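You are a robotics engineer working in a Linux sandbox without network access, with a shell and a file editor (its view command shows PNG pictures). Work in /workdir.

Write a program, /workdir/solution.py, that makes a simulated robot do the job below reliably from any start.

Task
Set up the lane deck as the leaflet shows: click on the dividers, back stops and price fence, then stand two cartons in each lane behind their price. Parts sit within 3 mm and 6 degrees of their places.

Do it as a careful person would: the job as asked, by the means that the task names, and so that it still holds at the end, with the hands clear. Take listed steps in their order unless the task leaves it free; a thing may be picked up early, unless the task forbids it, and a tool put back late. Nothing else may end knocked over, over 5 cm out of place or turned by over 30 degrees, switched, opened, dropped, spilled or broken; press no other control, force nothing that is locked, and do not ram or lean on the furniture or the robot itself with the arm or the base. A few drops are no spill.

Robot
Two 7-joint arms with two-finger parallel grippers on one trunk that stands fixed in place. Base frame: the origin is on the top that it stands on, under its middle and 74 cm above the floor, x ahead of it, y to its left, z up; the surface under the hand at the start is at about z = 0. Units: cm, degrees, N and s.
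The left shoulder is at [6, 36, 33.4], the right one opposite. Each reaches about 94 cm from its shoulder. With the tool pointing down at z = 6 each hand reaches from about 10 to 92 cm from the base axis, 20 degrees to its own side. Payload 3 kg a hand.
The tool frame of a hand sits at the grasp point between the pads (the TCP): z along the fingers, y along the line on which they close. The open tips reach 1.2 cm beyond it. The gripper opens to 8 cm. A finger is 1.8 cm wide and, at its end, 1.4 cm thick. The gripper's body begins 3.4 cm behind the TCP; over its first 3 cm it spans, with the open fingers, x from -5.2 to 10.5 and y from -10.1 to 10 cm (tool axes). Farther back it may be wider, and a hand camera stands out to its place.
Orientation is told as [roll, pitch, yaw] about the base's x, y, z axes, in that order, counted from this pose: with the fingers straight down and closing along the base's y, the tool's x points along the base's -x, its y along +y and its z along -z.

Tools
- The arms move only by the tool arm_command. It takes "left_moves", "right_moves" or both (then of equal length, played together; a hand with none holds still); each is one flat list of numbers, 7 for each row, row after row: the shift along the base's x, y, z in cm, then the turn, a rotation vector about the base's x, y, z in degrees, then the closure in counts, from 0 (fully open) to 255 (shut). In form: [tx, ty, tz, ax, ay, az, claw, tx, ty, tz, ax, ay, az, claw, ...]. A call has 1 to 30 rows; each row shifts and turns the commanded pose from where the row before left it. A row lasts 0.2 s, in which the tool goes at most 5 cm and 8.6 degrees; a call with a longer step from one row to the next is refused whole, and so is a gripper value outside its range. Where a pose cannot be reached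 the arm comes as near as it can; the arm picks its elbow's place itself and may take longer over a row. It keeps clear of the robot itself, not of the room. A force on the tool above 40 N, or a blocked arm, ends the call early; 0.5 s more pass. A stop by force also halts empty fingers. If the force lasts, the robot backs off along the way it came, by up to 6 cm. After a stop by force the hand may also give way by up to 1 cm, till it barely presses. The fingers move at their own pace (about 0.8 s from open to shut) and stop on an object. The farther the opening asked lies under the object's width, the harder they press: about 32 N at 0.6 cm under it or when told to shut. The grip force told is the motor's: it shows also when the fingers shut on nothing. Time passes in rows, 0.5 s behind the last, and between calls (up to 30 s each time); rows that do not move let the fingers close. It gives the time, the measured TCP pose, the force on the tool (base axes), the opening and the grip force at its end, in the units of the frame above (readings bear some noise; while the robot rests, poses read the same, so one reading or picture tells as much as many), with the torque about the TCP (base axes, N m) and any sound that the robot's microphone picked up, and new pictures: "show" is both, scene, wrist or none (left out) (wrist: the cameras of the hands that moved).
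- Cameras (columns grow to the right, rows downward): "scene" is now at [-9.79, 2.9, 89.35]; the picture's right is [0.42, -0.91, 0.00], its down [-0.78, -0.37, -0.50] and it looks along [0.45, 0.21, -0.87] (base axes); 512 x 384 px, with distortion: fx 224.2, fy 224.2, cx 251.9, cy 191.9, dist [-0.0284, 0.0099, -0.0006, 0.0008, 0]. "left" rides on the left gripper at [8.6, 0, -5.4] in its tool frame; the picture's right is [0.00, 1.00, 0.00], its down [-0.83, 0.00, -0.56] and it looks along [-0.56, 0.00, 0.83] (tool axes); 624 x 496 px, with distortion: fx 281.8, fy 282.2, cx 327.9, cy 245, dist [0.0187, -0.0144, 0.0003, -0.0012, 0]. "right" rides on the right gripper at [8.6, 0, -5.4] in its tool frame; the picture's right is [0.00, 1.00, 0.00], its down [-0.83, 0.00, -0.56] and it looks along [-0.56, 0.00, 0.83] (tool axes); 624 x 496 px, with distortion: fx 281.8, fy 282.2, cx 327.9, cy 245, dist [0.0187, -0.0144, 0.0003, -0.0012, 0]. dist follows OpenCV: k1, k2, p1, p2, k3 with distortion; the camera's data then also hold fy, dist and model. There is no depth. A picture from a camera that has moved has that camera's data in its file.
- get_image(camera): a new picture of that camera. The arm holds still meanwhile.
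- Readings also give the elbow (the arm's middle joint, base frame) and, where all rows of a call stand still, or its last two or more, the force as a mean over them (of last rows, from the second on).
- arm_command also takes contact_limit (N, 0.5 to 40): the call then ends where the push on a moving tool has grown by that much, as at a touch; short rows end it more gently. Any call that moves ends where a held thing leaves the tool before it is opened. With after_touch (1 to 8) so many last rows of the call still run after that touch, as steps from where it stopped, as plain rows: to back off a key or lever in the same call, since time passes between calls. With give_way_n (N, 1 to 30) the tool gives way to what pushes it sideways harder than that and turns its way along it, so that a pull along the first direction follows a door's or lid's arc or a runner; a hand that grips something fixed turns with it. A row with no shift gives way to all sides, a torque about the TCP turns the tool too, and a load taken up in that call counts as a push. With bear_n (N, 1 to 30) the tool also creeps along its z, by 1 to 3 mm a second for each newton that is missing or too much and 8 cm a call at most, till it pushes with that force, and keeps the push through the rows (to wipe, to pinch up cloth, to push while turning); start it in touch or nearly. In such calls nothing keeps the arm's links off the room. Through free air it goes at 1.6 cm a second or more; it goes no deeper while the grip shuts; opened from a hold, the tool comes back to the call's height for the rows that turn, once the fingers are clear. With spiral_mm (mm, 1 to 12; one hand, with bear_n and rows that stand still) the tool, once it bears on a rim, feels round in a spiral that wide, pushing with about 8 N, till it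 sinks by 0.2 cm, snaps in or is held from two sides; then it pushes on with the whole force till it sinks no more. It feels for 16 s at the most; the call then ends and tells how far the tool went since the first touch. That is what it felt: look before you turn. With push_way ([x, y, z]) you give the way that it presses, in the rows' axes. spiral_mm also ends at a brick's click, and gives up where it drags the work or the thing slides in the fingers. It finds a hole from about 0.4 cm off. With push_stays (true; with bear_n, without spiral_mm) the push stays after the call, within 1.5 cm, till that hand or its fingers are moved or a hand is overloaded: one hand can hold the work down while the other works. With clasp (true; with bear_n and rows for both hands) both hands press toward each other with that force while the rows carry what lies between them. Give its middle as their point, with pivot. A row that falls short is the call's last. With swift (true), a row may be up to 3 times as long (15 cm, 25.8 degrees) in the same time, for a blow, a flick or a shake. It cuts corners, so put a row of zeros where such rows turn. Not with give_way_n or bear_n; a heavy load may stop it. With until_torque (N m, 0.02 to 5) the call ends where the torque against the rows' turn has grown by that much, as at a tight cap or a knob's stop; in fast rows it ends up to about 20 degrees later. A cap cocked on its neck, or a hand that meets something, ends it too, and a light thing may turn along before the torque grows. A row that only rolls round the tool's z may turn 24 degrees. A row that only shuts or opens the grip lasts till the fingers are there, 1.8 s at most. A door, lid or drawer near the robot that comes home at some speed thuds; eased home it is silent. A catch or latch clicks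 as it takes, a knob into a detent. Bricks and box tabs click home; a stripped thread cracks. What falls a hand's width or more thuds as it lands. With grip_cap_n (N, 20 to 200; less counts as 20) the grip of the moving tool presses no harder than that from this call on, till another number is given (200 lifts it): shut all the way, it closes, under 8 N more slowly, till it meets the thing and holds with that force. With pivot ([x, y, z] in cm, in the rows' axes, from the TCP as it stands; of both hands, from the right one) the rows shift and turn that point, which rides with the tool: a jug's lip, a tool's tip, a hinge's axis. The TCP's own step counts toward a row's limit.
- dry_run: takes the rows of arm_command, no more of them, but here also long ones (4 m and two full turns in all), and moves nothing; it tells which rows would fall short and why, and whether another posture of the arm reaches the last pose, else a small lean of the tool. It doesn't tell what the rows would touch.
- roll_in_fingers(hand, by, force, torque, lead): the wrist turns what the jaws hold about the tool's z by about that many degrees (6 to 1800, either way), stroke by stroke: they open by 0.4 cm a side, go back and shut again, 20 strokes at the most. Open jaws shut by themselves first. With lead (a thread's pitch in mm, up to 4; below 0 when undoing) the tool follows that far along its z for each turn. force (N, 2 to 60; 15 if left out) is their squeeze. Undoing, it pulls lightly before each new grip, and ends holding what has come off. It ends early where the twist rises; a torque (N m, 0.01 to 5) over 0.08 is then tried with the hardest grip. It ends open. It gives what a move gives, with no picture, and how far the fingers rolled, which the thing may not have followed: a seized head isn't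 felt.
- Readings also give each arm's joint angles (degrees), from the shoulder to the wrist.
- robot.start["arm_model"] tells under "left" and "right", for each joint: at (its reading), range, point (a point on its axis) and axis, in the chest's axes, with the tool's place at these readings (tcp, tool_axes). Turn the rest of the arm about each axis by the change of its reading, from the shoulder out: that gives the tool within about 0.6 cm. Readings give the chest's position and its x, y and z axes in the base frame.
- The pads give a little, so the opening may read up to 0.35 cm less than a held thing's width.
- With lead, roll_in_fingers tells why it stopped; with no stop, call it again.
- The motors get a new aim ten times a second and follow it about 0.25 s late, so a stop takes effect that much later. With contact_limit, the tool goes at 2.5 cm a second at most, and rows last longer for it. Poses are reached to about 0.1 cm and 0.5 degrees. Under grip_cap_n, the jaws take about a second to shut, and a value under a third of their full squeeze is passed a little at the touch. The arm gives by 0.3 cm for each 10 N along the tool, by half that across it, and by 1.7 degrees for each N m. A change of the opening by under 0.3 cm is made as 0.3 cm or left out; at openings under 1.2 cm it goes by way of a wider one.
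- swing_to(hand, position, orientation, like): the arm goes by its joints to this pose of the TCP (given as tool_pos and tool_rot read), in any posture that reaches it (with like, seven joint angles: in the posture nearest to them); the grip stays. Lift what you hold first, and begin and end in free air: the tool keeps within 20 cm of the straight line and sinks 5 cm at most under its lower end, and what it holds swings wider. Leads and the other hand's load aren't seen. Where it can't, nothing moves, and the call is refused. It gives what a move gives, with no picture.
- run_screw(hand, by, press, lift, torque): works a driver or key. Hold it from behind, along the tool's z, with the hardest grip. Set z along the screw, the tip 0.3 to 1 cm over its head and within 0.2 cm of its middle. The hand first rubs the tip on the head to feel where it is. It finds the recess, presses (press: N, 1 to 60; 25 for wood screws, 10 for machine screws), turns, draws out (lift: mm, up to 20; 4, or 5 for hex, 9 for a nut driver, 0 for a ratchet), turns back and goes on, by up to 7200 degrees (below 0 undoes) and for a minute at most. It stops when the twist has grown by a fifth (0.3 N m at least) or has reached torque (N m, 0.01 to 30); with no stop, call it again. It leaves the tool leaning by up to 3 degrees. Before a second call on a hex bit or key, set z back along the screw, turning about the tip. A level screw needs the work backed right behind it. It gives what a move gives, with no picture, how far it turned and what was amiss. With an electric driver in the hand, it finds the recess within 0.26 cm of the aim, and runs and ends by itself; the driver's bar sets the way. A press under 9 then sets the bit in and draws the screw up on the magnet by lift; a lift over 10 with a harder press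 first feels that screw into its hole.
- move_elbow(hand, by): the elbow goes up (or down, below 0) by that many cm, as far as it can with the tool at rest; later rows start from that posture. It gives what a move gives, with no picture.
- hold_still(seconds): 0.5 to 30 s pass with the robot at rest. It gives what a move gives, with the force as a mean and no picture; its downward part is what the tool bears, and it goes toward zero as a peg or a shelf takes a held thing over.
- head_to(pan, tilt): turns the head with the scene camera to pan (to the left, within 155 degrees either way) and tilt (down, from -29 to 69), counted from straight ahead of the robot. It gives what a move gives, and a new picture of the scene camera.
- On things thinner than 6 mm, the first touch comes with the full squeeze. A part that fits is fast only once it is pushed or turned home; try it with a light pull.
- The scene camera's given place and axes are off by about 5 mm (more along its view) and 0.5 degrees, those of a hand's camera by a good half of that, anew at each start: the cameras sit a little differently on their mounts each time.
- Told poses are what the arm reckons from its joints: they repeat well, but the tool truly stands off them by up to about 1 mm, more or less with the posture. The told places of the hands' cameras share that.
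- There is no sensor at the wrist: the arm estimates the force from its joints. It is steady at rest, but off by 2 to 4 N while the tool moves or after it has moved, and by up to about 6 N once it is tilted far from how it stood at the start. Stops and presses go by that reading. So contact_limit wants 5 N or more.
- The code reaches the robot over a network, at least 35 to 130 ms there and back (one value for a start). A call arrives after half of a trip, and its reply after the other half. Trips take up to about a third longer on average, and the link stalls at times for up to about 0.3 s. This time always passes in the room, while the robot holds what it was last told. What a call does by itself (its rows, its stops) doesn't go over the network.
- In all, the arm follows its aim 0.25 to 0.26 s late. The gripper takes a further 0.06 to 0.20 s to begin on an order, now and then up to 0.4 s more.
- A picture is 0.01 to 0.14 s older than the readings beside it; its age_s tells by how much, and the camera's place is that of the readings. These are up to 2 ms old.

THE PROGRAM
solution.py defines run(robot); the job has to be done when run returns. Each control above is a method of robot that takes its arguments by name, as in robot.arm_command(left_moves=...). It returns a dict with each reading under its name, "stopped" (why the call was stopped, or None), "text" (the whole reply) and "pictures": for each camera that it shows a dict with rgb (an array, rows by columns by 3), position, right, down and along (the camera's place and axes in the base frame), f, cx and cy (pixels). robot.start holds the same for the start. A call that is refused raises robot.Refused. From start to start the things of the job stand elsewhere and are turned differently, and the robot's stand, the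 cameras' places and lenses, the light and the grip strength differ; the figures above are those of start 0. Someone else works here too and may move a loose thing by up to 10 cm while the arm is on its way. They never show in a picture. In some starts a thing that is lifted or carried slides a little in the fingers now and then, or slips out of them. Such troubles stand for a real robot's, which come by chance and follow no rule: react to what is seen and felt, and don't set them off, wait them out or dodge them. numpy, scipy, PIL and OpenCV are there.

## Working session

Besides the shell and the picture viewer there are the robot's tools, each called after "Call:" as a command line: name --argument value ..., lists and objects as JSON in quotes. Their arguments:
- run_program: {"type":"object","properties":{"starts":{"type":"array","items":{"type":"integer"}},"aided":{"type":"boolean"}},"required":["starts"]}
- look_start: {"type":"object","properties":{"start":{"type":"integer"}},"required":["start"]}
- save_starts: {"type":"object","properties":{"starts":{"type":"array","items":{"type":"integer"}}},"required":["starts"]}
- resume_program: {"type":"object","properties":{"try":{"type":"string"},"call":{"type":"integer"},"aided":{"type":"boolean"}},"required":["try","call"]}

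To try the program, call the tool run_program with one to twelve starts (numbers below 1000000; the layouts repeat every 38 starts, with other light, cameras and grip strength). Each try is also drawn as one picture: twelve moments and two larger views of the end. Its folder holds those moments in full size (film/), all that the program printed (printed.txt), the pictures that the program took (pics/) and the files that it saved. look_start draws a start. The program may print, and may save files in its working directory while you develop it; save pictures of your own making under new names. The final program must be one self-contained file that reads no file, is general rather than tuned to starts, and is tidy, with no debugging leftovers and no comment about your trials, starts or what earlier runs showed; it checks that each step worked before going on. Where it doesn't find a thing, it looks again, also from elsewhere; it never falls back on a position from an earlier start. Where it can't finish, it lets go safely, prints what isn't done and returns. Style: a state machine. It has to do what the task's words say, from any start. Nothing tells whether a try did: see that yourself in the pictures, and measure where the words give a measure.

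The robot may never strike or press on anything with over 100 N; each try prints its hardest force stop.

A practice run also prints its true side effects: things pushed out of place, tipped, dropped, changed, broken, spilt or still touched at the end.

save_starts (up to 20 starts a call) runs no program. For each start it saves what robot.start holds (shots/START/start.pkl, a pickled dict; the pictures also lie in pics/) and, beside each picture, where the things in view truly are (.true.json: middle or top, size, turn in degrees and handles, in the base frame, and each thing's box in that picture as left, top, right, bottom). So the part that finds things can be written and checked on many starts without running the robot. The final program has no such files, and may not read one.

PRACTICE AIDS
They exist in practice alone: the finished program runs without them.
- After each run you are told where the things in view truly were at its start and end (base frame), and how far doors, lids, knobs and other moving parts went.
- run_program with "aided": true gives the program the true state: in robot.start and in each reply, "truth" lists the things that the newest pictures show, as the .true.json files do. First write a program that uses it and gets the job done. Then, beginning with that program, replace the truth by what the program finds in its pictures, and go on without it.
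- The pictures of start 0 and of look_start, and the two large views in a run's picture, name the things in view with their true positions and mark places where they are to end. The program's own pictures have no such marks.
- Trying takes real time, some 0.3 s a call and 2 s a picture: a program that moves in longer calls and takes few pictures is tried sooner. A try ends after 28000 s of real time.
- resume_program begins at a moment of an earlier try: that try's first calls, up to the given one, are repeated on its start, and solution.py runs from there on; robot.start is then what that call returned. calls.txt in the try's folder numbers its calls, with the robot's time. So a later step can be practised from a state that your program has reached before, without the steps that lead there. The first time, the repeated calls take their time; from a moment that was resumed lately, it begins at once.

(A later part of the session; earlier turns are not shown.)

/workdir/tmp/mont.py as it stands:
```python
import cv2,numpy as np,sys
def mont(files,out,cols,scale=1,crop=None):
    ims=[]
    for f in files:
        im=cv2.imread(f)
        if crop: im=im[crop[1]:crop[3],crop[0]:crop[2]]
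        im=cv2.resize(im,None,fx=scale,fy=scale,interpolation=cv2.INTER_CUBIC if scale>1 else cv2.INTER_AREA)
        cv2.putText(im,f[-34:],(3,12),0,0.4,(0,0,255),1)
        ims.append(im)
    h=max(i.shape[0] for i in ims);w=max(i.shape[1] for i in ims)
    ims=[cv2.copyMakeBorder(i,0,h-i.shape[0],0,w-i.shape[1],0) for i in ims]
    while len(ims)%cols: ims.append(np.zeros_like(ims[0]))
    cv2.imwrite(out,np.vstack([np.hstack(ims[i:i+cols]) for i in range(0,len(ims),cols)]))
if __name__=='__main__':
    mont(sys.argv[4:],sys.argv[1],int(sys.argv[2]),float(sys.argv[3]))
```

```bash
cd /workdir; cat > tmp/base.py <<'E'
import numpy as np, cv2, pickle, math
from scipy.spatial.transform import Rotation as Rot
R0=np.diag([-1.,1,-1])
def Rtool(rpy): return Rot.from_euler('xyz',rpy,degrees=True).as_matrix()@R0
class Bot:
    def __init__(s,robot):
        s.r=robot; s.last=robot.start; s.claw={'left':0,'right':0}; s.n=0
    def pose(s,h): return np.array(s.last[h+'_tool_pos'],float), Rtool(s.last[h+'_tool_rot'])
    def go(s,h,p,rpy,claw=None,step=4.0,**kw):
        p0,Ra=s.pose(h); Rb=Rtool(rpy)
        if claw is not None: s.claw[h]=claw
        rv=Rot.from_matrix(Rb@Ra.T).as_rotvec(degrees=True); d=np.array(p,float)-p0
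        n=max(1,math.ceil(np.linalg.norm(d)/step),math.ceil(np.linalg.norm(rv)/8))
        row=[*map(float,d/n),*map(float,rv/n),s.claw[h]]
        while n>0:
            k=min(n,30); n-=k
            s.last=s.r.arm_command(**{h+'_moves':row*k},**kw)
            if s.last['stopped']: print('STOP',s.last['stopped']); break
        return s.last
    def snap(s,h,name):
        r=s.r.get_image(camera=h); p=r['pictures'][h]
        pickle.dump({'pic':p,'r':{k:v for k,v in s.last.items() if k!='pictures'},'truth':r.get('truth')},open(name+'.pkl','wb'))
        cv2.imwrite(name+'.png',p['rgb'][:,:,::-1]); return p
    def look(s,h,target,dist,pitch,yaw=0,name=None):
        # camera at 'dist' from target
        R=Rtool([0,pitch,yaw]); al=R@np.array([-.56,0,.83]); al/=np.linalg.norm(al)
        c=np.array(target)-al*dist; p=c-R@np.array([8.6,0,-5.4])
        s.go(h,p,[0,pitch,yaw]); print(name,np.round(p,1),s.last[h+'_tool_pos'],s.last[h+'_tool_rot'],s.last[h+'_joint angles'])
        if name: return s.snap(h,name)
E
cat tmp/base.py > solution.py; cat >> solution.py <<'E'
def run(robot):
    b=Bot(robot)
    print([ (t['name'],t['centre']) for t in robot.start['truth']])
    b.go('left',[40,45,30],[0,0,0])
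    b.go('right',[40,-20,30],[0,0,0])
    b.look('right',[33,-3,0],30,0,0,'deck_a')
    b.look('right',[33,-3,0],25,30,0,'deck_b')
    b.look('right',[33,-10,0],16,20,0,'deck_c')
    b.look('right',[33,5,0],16,20,0,'deck_d')
    b.look('right',[46,-3,1],20,0,0,'fence_a')
    b.go('right',[45,-3,30],[0,0,0])
    b.look('right',[62,-3,10],30,-15,0,'leaf_a')
    b.look('right',[60,-10,7],19,-15,0,'leaf_b')
    b.look('right',[60,5,7],19,-15,0,'leaf_c')
    b.look('right',[66,-10,15],19,-15,0,'leaf_d')
    b.look('right',[66,5,15],19,-15,0,'leaf_e')
    b.go('right',[45,-3,30],[0,0,0])
    b.look('right',[38,-30,4],30,0,0,'cart_a')
    b.look('right',[38,-30,4],30,30,0,'cart_b')
    b.look('left',[32,31,2],25,0,0,'div_a')
    b.look('left',[32,31,2],25,30,0,'div_b')
    b.look('left',[32,31,2],17,20,0,'div_c')
    b.look('left',[45,28,2],17,20,0,'stop_a')
    b.look('left',[45,28,2],20,0,0,'stop_b')
    b.look('left',[32,43,2],20,0,-80,'div_d')
    b.look('left',[42,38,2],20,0,-80,'stop_c')
    r=robot.head_to(pan=0,tilt=60); print(r['text']); print(r['truth'])
E
```

```text
(no output)
```

Call:
run_program --starts '[1]' --aided true

```text
start 1: the program ran to its end; ended at 42 s after 43 calls; force stops 0; side effects: none; picture: runs/004_start1/film.png
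truly, at the start (base frame, cm): rose soap carton middle [42.0, -27.7, 4.3], turned -7.0 degrees; rose soap carton middle [41.7, -37.0, 4.3], turned -8.0 degrees; air freshener carton middle [24.4, -26.4, 3.9], turned -98.0 degrees; air freshener carton middle [25.3, -34.3, 3.9], turned -117.0 degrees; flush block carton middle [56.1, -16.4, 3.5], turned -126.0 degrees; flush block carton middle [59.3, -32.3, 3.5], turned -86.0 degrees; moth ball carton middle [31.8, -22.7, 3.7], turned -87.0 degrees; moth ball carton middle [33.8, -35.2, 3.7], turned -85.0 degrees; lane divider middle [28.8, 43.3, 2.0], turned -83.0 degrees; lane divider middle [29.4, 36.5, 2.0], turned -87.0 degrees; lane divider middle [31.6, 30.8, 2.0], turned -92.0 degrees; lane divider middle [33.1, 26.5, 2.0], turned -94.0 degrees; lane divider middle [34.5, 22.4, 2.0], turned -91.0 degrees; back stop middle [41.2, 38.3, 2.8], turned -114.0 degrees; back stop middle [45.6, 16.8, 2.8], turned -97.0 degrees; back stop middle [44.5, 28.2, 2.8], turned -108.0 degrees
truly, at the end (base frame, cm): rose soap carton middle [42.0, -27.7, 4.3], turned -7.0 degrees; rose soap carton middle [41.7, -37.0, 4.3], turned -8.0 degrees; air freshener carton middle [24.4, -26.4, 3.9], turned -98.0 degrees; air freshener carton middle [25.3, -34.3, 3.9], turned -117.0 degrees; flush block carton middle [56.1, -16.4, 3.5], turned -126.0 degrees; flush block carton middle [59.3, -32.3, 3.5], turned -86.0 degrees; moth ball carton middle [31.8, -22.7, 3.7], turned -87.0 degrees; moth ball carton middle [33.8, -35.2, 3.7], turned -85.0 degrees; lane divider middle [28.8, 43.3, 2.0], turned -83.0 degrees; lane divider middle [29.4, 36.5, 2.0], turned -87.0 degrees; lane divider middle [31.6, 30.8, 2.0], turned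 -92.0 degrees; lane divider middle [33.1, 26.5, 2.0], turned -94.0 degrees; lane divider middle [34.5, 22.4, 2.0], turned -91.0 degrees; back stop middle [41.2, 38.3, 2.8], turned -114.0 degrees; back stop middle [45.6, 16.8, 2.8], turned -97.0 degrees; back stop middle [44.5, 28.2, 2.8], turned -108.0 degrees
.0]
right_ft_force: [-0.9, 0.5, 0.8]
right_ft_torque: [0.12, -0.17, 0.01]
right_gripper_width: 7.99
right_grip_force: 0.0
right_joint angles: [90.4, -45.9, -76.8, 137.4, -29.1, 89.0, 39.8]
right_elbow: [14.2, -57.29, 56.79]
chest position: [0.01, 0.01, 33.41]
chest axes: [[1.0, 0.0, 0.0], [0.0, 1.0, 0.0], [0.0, 0.0, 1.0]]
head pan, tilt: [-0.1, 59.9]
[{'name': 'rose soap carton', 'centre': [42.0, -27.7, 4.3], 'size': [5.5, 2.8, 8.5], 'yaw': -7.0, 'tilt': 0, 'foot_top_z': [0.0, 8.5]}, {'name': 'rose soap carton', 'centre': [41.7, -37.0, 4.3], 'size': [5.5, 2.8, 8.5], 'yaw': -8.0, 'tilt': 0, 'foot_top_z': [0.0, 8.5]}, {'name': 'air freshener carton', 'centre': [24.4, -26.4, 3.9], 'size': [5.5, 3.2, 7.8], 'yaw': -98.0, 'tilt': 0, 'foot_top_z': [0.0, 7.8]}, {'name': 'air freshener carton', 'centre': [25.3, -34.3, 3.9], 'size': [5.5, 3.2, 7.8], 'yaw': -117.0, 'tilt': 0, 'foot_top_z': [0.0, 7.8]}, {'name': 'flush block carton', 'centre': [56.1, -16.4, 3.5], 'size': [5.5, 3.6, 7.0], 'yaw': -126.0, 'tilt': 0, 'foot_top_z': [0.0, 7.0]}, {'name': 'flush block carton', 'centre': [59.3, -32.3, 3.5], 'size': [5.5, 3.6, 7.0], 'yaw': -86.0, 'tilt': 0, 'foot_top_z': [0.0, 7.0]}, {'name': 'moth ball carton', 'centre': [31.8, -22.7, 3.7], 'size': [5.5, 3.0, 7.4], 'yaw': -87.0, 'tilt': 0, 'foot_top_z': [0.0, 7.4]}, {'name': 'moth ball carton', 'centre': [33.8, -35.2, 3.7], 'size': [5.5, 3.0, 7.4], 'yaw': -85.0, 'tilt': 0, 'foot_top_z': [0.0, 7.4]}, {'name': 'lane divider', 'centre':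 [28.8, 43.3, 2.0], 'size': [1.6, 12.4, 4.0], 'yaw': -83.0, 'tilt': 0, 'foot_top_z': [0.0, 4.0]}, {'name': 'lane divider', 'centre': [29.4, 36.5, 2.0], 'size': [1.6, 12.4, 4.0], 'yaw': -87.0, 'tilt': 0, 'foot_top_z': [0.0, 4.0]}, {'name': 'lane divider', 'centre': [31.6, 30.8, 2.0], 'size': [1.6, 12.4, 4.0], 'yaw': -92.0, 'tilt': 0, 'foot_top_z': [0.0, 4.0]}, {'name': 'lane divider', 'centre': [33.1, 26.5, 2.0], 'size': [1.6, 12.4, 4.0], 'yaw': -94.0, 'tilt': 0, 'foot_top_z': [0.0, 4.0]}, {'name': 'lane divider', 'centre': [34.5, 22.4, 2.0], 'size': [1.6, 12.4, 4.0], 'yaw': -91.0, 'tilt': 0, 'foot_top_z': [0.0, 4.0]}, {'name': 'back stop', 'centre': [41.2, 38.3, 2.8], 'size': [4.2, 2.6, 5.6], 'yaw': -114.0, 'tilt': 0, 'foot_top_z': [0.0, 5.6]}, {'name': 'back stop', 'centre': [45.6, 16.8, 2.8], 'size': [4.2, 2.6, 5.6], 'yaw': -97.0, 'tilt': 0, 'foot_top_z': [0.0, 5.6]}, {'name': 'back stop', 'centre': [44.5, 28.2, 2.8], 'size': [4.2, 2.6, 5.6], 'yaw': -108.0, 'tilt': 0, 'foot_top_z': [0.0, 5.6]}]
```

```bash
cd /workdir/runs/004_start1; ls . pics | head -120; cat printed.txt | cut -c1-200 | head -30; cat calls.txt | head; python3 ../../tmp/mont.py ../../tmp/m.png 2 1.4 deck_?.png;  python3 ../../tmp/mont.py ../../tmp/m2.png 2 1.4 leaf_[b-e].png
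```

```text
.:
calls.txt
cart_a.pkl
cart_a.png
cart_b.pkl
cart_b.png
deck_a.pkl
deck_a.png
deck_b.pkl
deck_b.png
deck_c.pkl
deck_c.png
deck_d.pkl
deck_d.png
div_a.pkl
div_a.png
div_b.pkl
div_b.png
div_c.pkl
div_c.png
div_d.pkl
div_d.png
fence_a.pkl
fence_a.png
film
film.png
leaf_a.pkl
leaf_a.png
leaf_b.pkl
leaf_b.png
leaf_c.pkl
leaf_c.png
leaf_d.pkl
leaf_d.png
leaf_e.pkl
leaf_e.png
pics
printed.txt
solution.py
stop_a.pkl
stop_a.png
stop_b.pkl
stop_b.png
stop_c.pkl
stop_c.png

pics:
000_left.json
000_left.png
000_right.json
000_right.png
000_scene.json
000_scene.png
005_right.json
005_right.png
007_right.json
007_right.png
009_right.json
009_right.png
011_right.json
011_right.png
014_right.json
014_right.png
017_right.json
017_right.png
019_right.json
019_right.png
022_right.json
022_right.png
024_right.json
024_right.png
026_right.json
026_right.png
030_right.json
030_right.png
032_right.json
032_right.png
034_left.json
034_left.png
037_left.json
037_left.png
039_left.json
039_left.png
041_left.json
041_left.png
043_left.json
043_left.png
046_left.json
046_left.png
048_left.json
048_left.png
049_scene.json
049_scene.png
[('rose soap carton', [42.0, -27.7, 4.3]), ('rose soap carton', [41.7, -37.0, 4.3]), ('air freshener carton', [24.4, -26.4, 3.9]), ('air freshener carton', [25.3, -34.3, 3.9]), ('flush block carton', 
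deck_a [24.8 -3.  19.5] [24.74, -3.0, 19.46] [-0.2, -0.1, -0.1] [39.5, -16.3, 22.5, 158.4, 10.0, 37.2, 53.3]
deck_b [36. -3. 16.] [36.1, -3.01, 15.95] [0.5, 30.4, 0.2] [31.2, 11.3, 9.4, 130.7, 20.1, 63.2, 27.7]
deck_c [ 35.4 -10.    7.5] [35.28, -10.01, 7.52] [0.0, 19.8, -0.1] [30.5, 12.5, 7.7, 146.3, 17.0, 38.3, 23.4]
deck_d [35.4  5.   7.5] [35.38, 5.1, 7.49] [-0.3, 19.9, -0.1] [40.8, 24.8, 10.0, 126.1, 15.8, 43.6, 37.5]
fence_a [43.4 -3.  12.2] [43.41, -3.08, 12.23] [0.3, -0.1, 0.1] [40.9, 12.8, 0.5, 138.0, 0.1, 28.9, 41.1]
leaf_a [49.1 -3.  26.7] [49.05, -2.94, 26.62] [-0.3, -14.6, -0.2] [37.8, -0.6, 1.2, 133.0, -15.5, 37.5, 50.9]
leaf_b [ 55.4 -10.   16.5] [55.37, -10.07, 16.52] [0.4, -15.3, 0.4] [30.7, 12.3, -3.2, 134.8, -17.6, 19.9, 43.1]
leaf_c [55.4  5.  16.5] [55.41, 5.07, 16.45] [-0.6, -14.8, -0.2] [43.3, 24.3, -2.6, 114.6, -17.5, 31.5, 55.5]
leaf_d [ 61.4 -10.   24.5] [61.26, -10.07, 24.45] [0.5, -15.0, 0.1] [29.5, 10.9, -3.7, 122.5, -9.8, 33.2, 33.4]
leaf_e [61.4  5.  24.5] [61.46, 5.07, 24.39] [-0.3, -15.0, -0.3] [38.6, 24.1, -0.6, 102.1, -13.6, 43.0, 47.5]
cart_a [ 29.8 -30.   23.5] [29.78, -29.92, 23.45] [-0.1, 0.1, 0.2] [56.7, -72.3, -50.3, 173.9, -49.0, 76.4, 51.7]
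cart_b [ 40.7 -30.   25. ] [40.62, -30.1, 24.89] [0.0, 30.3, 0.1] [90.4, -46.0, -76.9, 137.4, -29.2, 89.1, 39.8]
div_a [26.6 31.  17.3] [30.81, 35.34, 21.31] [0.0, 0.0, 0.0] [52.0, -81.5, -62.4, 173.8, -61.7, 84.4, 46.4]
div_b [35. 31. 18.] [35.04, 30.97, 17.9] [0.2, 29.9, 0.0] [87.5, -62.0, -82.5, 149.5, -44.9, 88.2, 50.4]
div_c [34.1 31.  10.5] [34.13, 31.1, 10.51] [-0.2, 20.4, 0.1] [85.9, -61.4, -92.8, 157.5, -62.2, 73.7, 53.6]
stop_a [47.1 28.  10.5] [47.18, 27.94, 10.47] [-0.1, 20.0, 0.1] [109.3, -63.1, -100.2, 133.7, -58.7, 76.3, 51.7]
stop_b [42.4 28.  13.2] [42.28, 28.03, 13.2] [0.3, -0.5, -0.2] [90.7, -59.0, -89.3, 154.9, -75.7, 62.5, 62.1]
div_d [31.6 45.5 13.2] [32.71, 43.8, 13.13] [0.1, 0.2, -72.0] [29.7, -34.4, -63.9, 173.7, -56.7, 37.6, -51.4]
stop_c [41.6 40.5 13.2] [41.57, 40.46, 13.25] [-0.3, 0.0, -79.9] [59.5, -20.9, -75.8, 161.1, -41.7, 31.4, -58.0]
time: 42.1
left_tool_pos: [41.56, 40.48, 13.25]
left_tool_rot: [-0.1, 0.1, -79.9]
left_ft_force: [-0.3, 2.3, -0.3]
left_ft_torque: [-0.32, -0.03, 0.06]
left_gripper_width: 7.99
left_grip_force: 0.1
left_joint angles: [59.3, -20.8, -75.7, 161.2, -41.9, 31.2, -57.8]
left_elbow: [8.11, 48.1, 63.7]
right_tool_pos: [40.63, -30.12, 24.9]
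1 1.8 s arm_command
2 3.5 s arm_command
3 5.5 s arm_command
4 5.5 s get_image
5 6.9 s arm_command
6 7.0 s get_image
7 8.3 s arm_command
8 8.4 s get_image
9 9.8 s arm_command
10 9.8 s get_image
```

View /workdir/tmp/m.png

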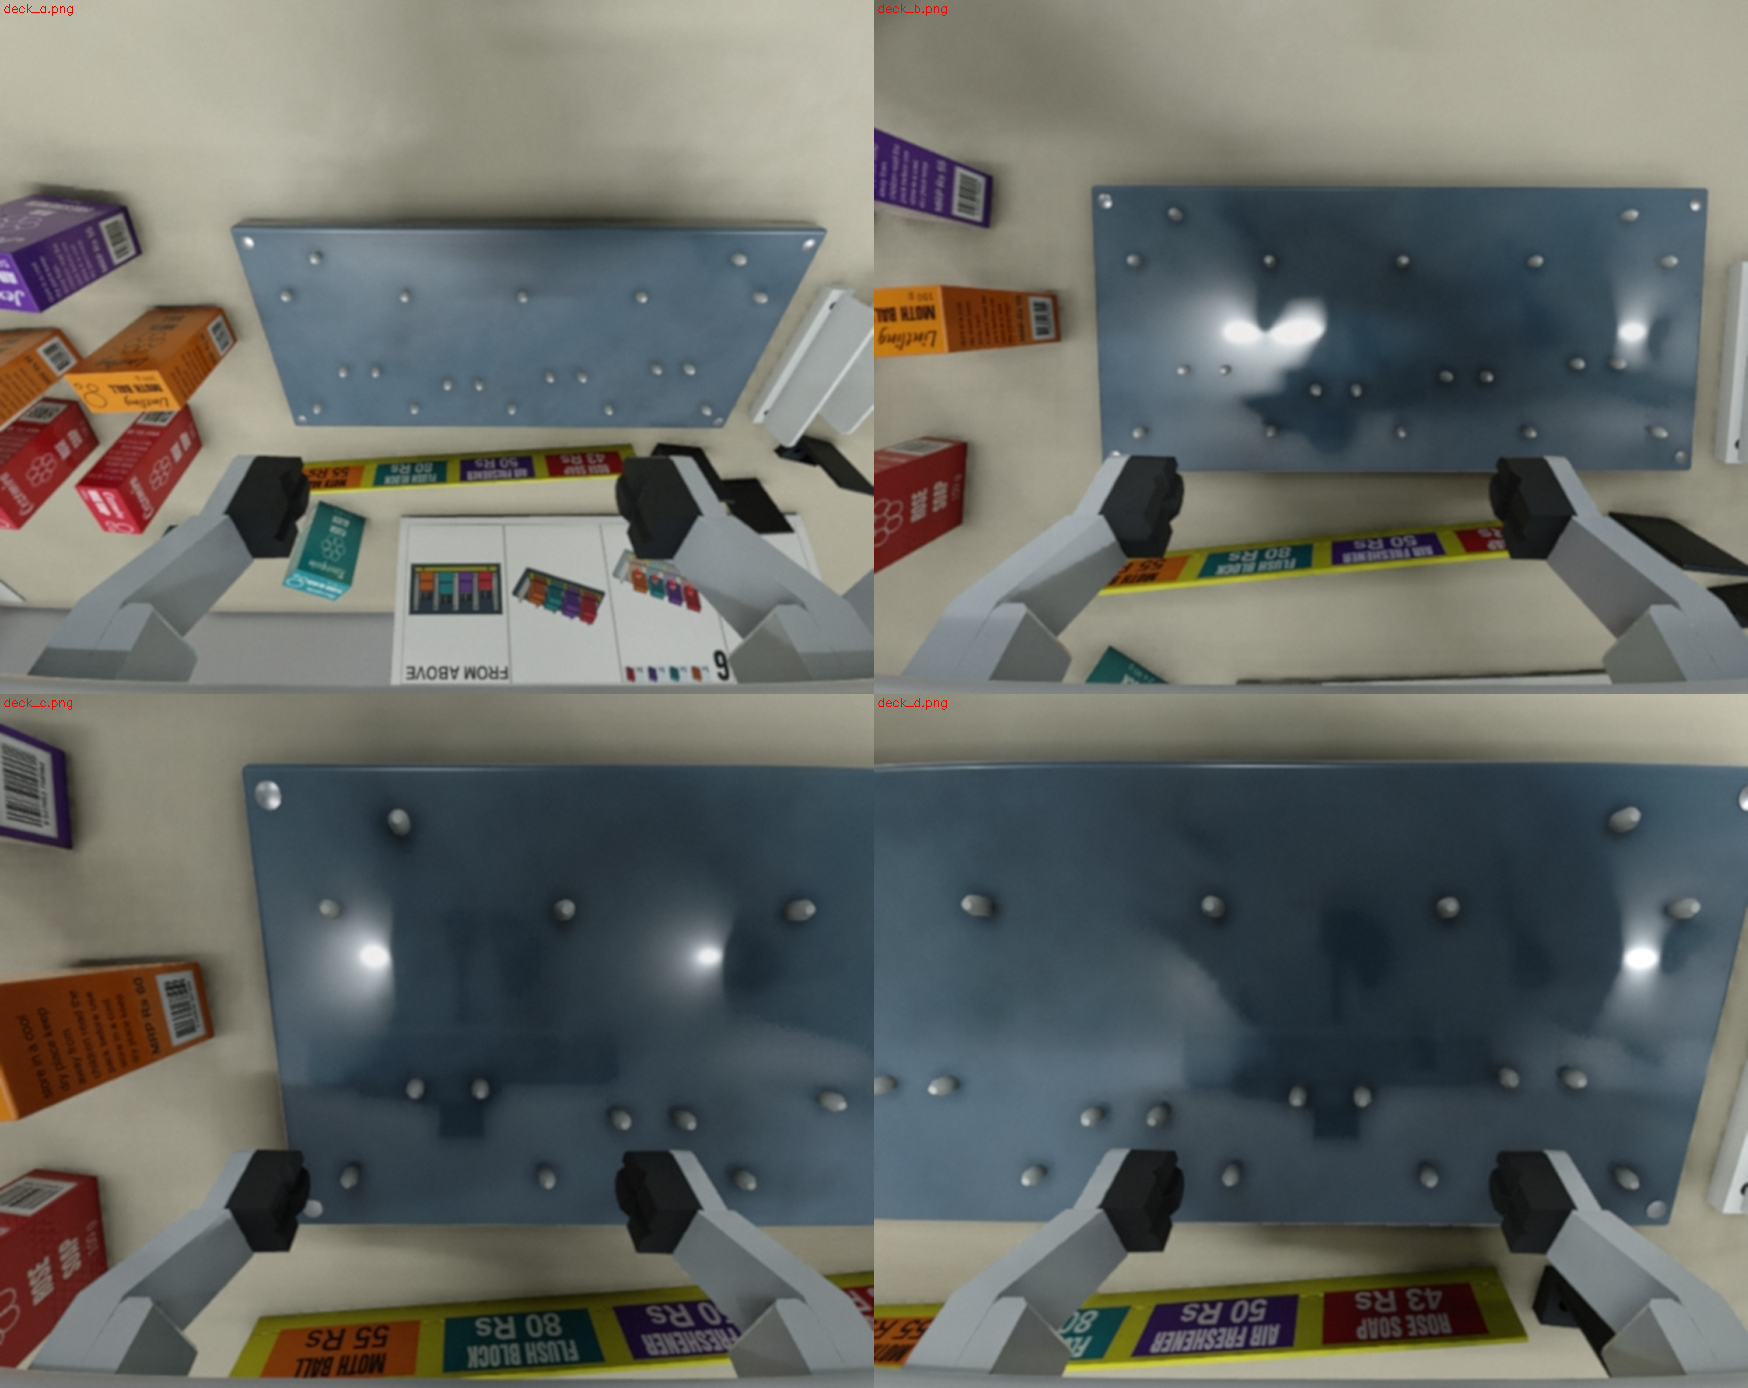

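View /workdir/tmp/m2.png

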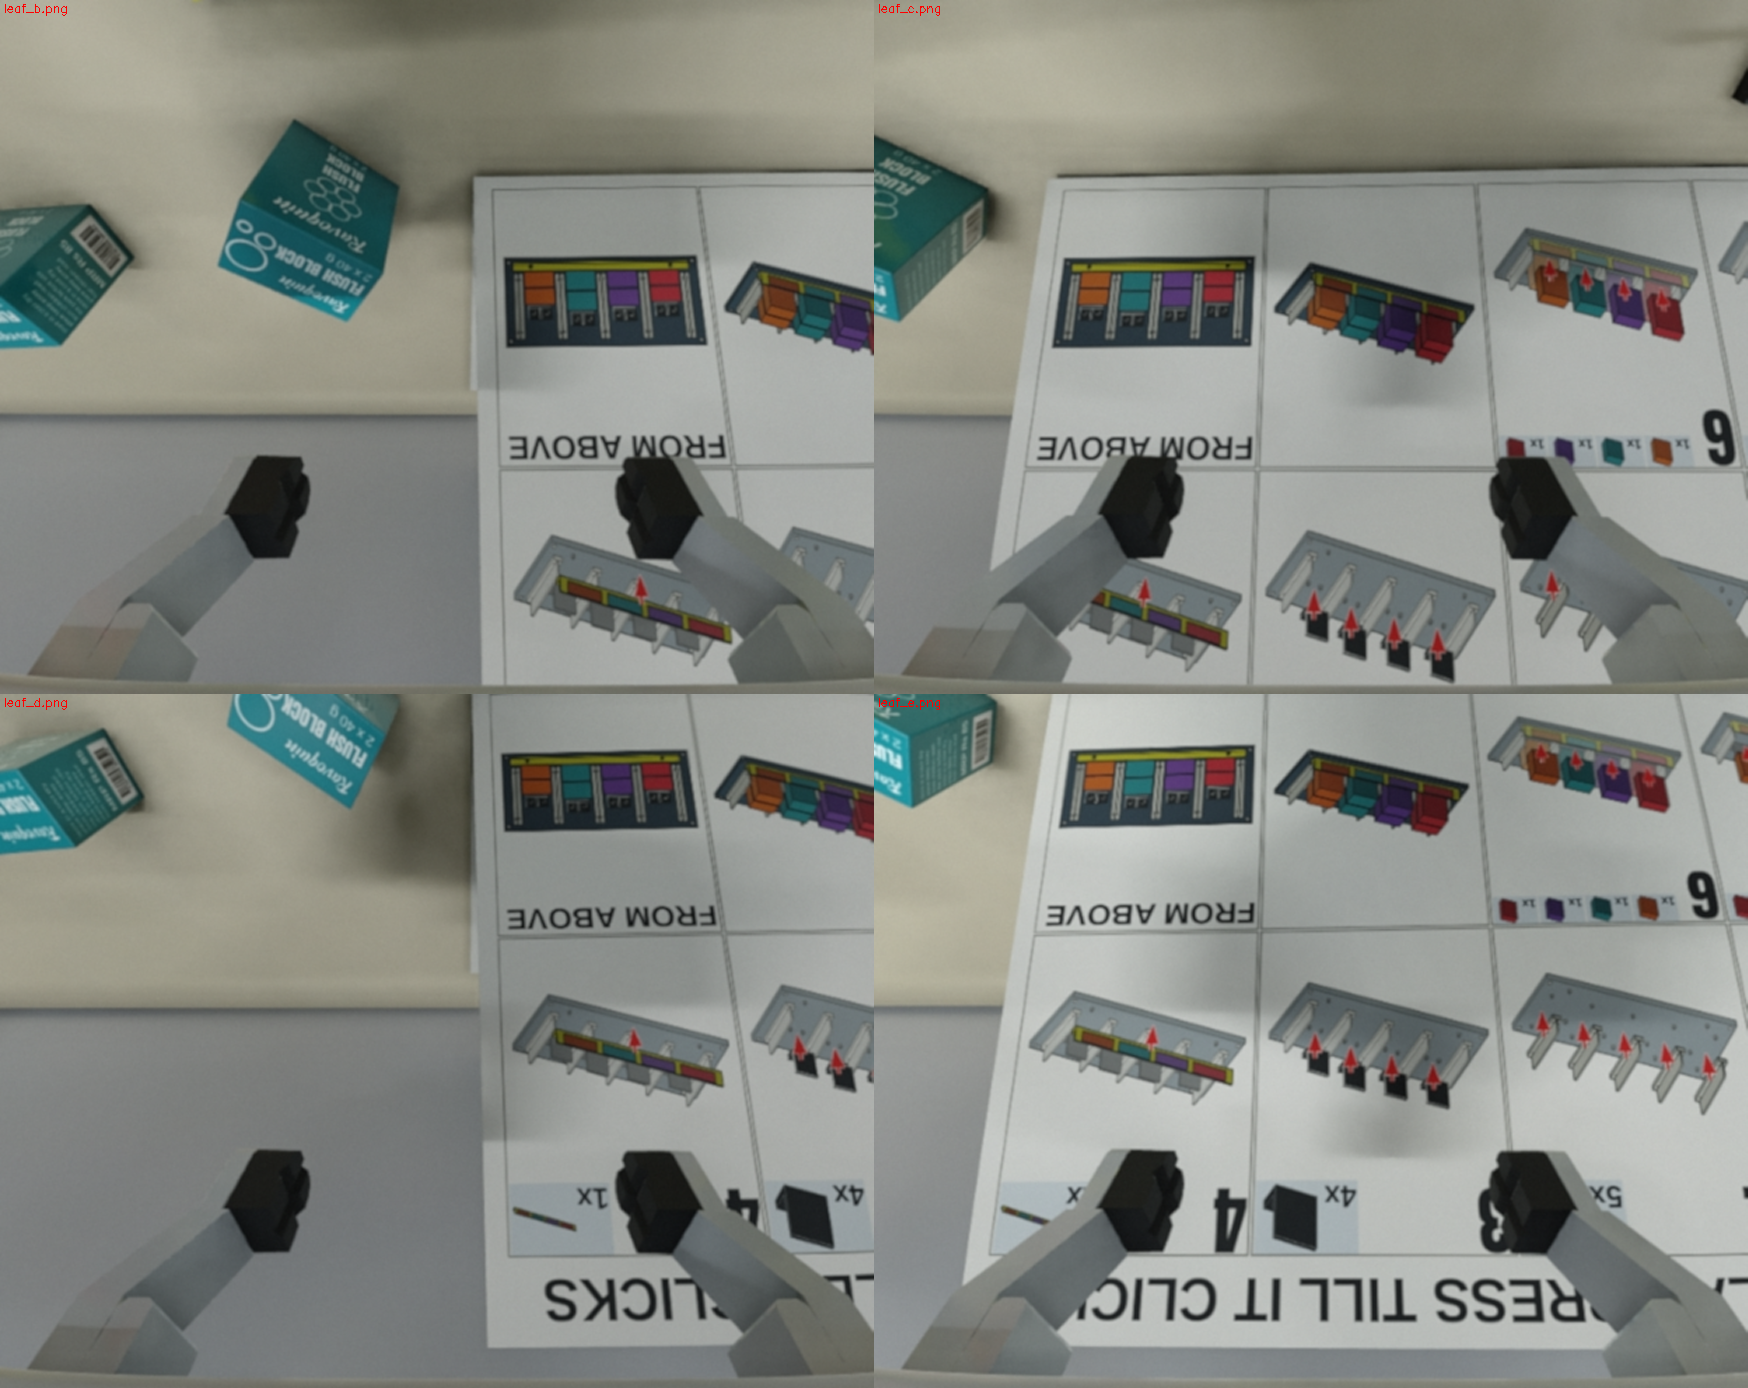

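```bash
cd /workdir/runs/004_start1; python3 ../../tmp/mont.py ../../tmp/m.png 2 1.4 div_[bcd].png stop_?.png;  python3 ../../tmp/mont.py ../../tmp/m2.png 2 1.4 cart_?.png fence_a.png leaf_a.png
```

```text
(no output)
```

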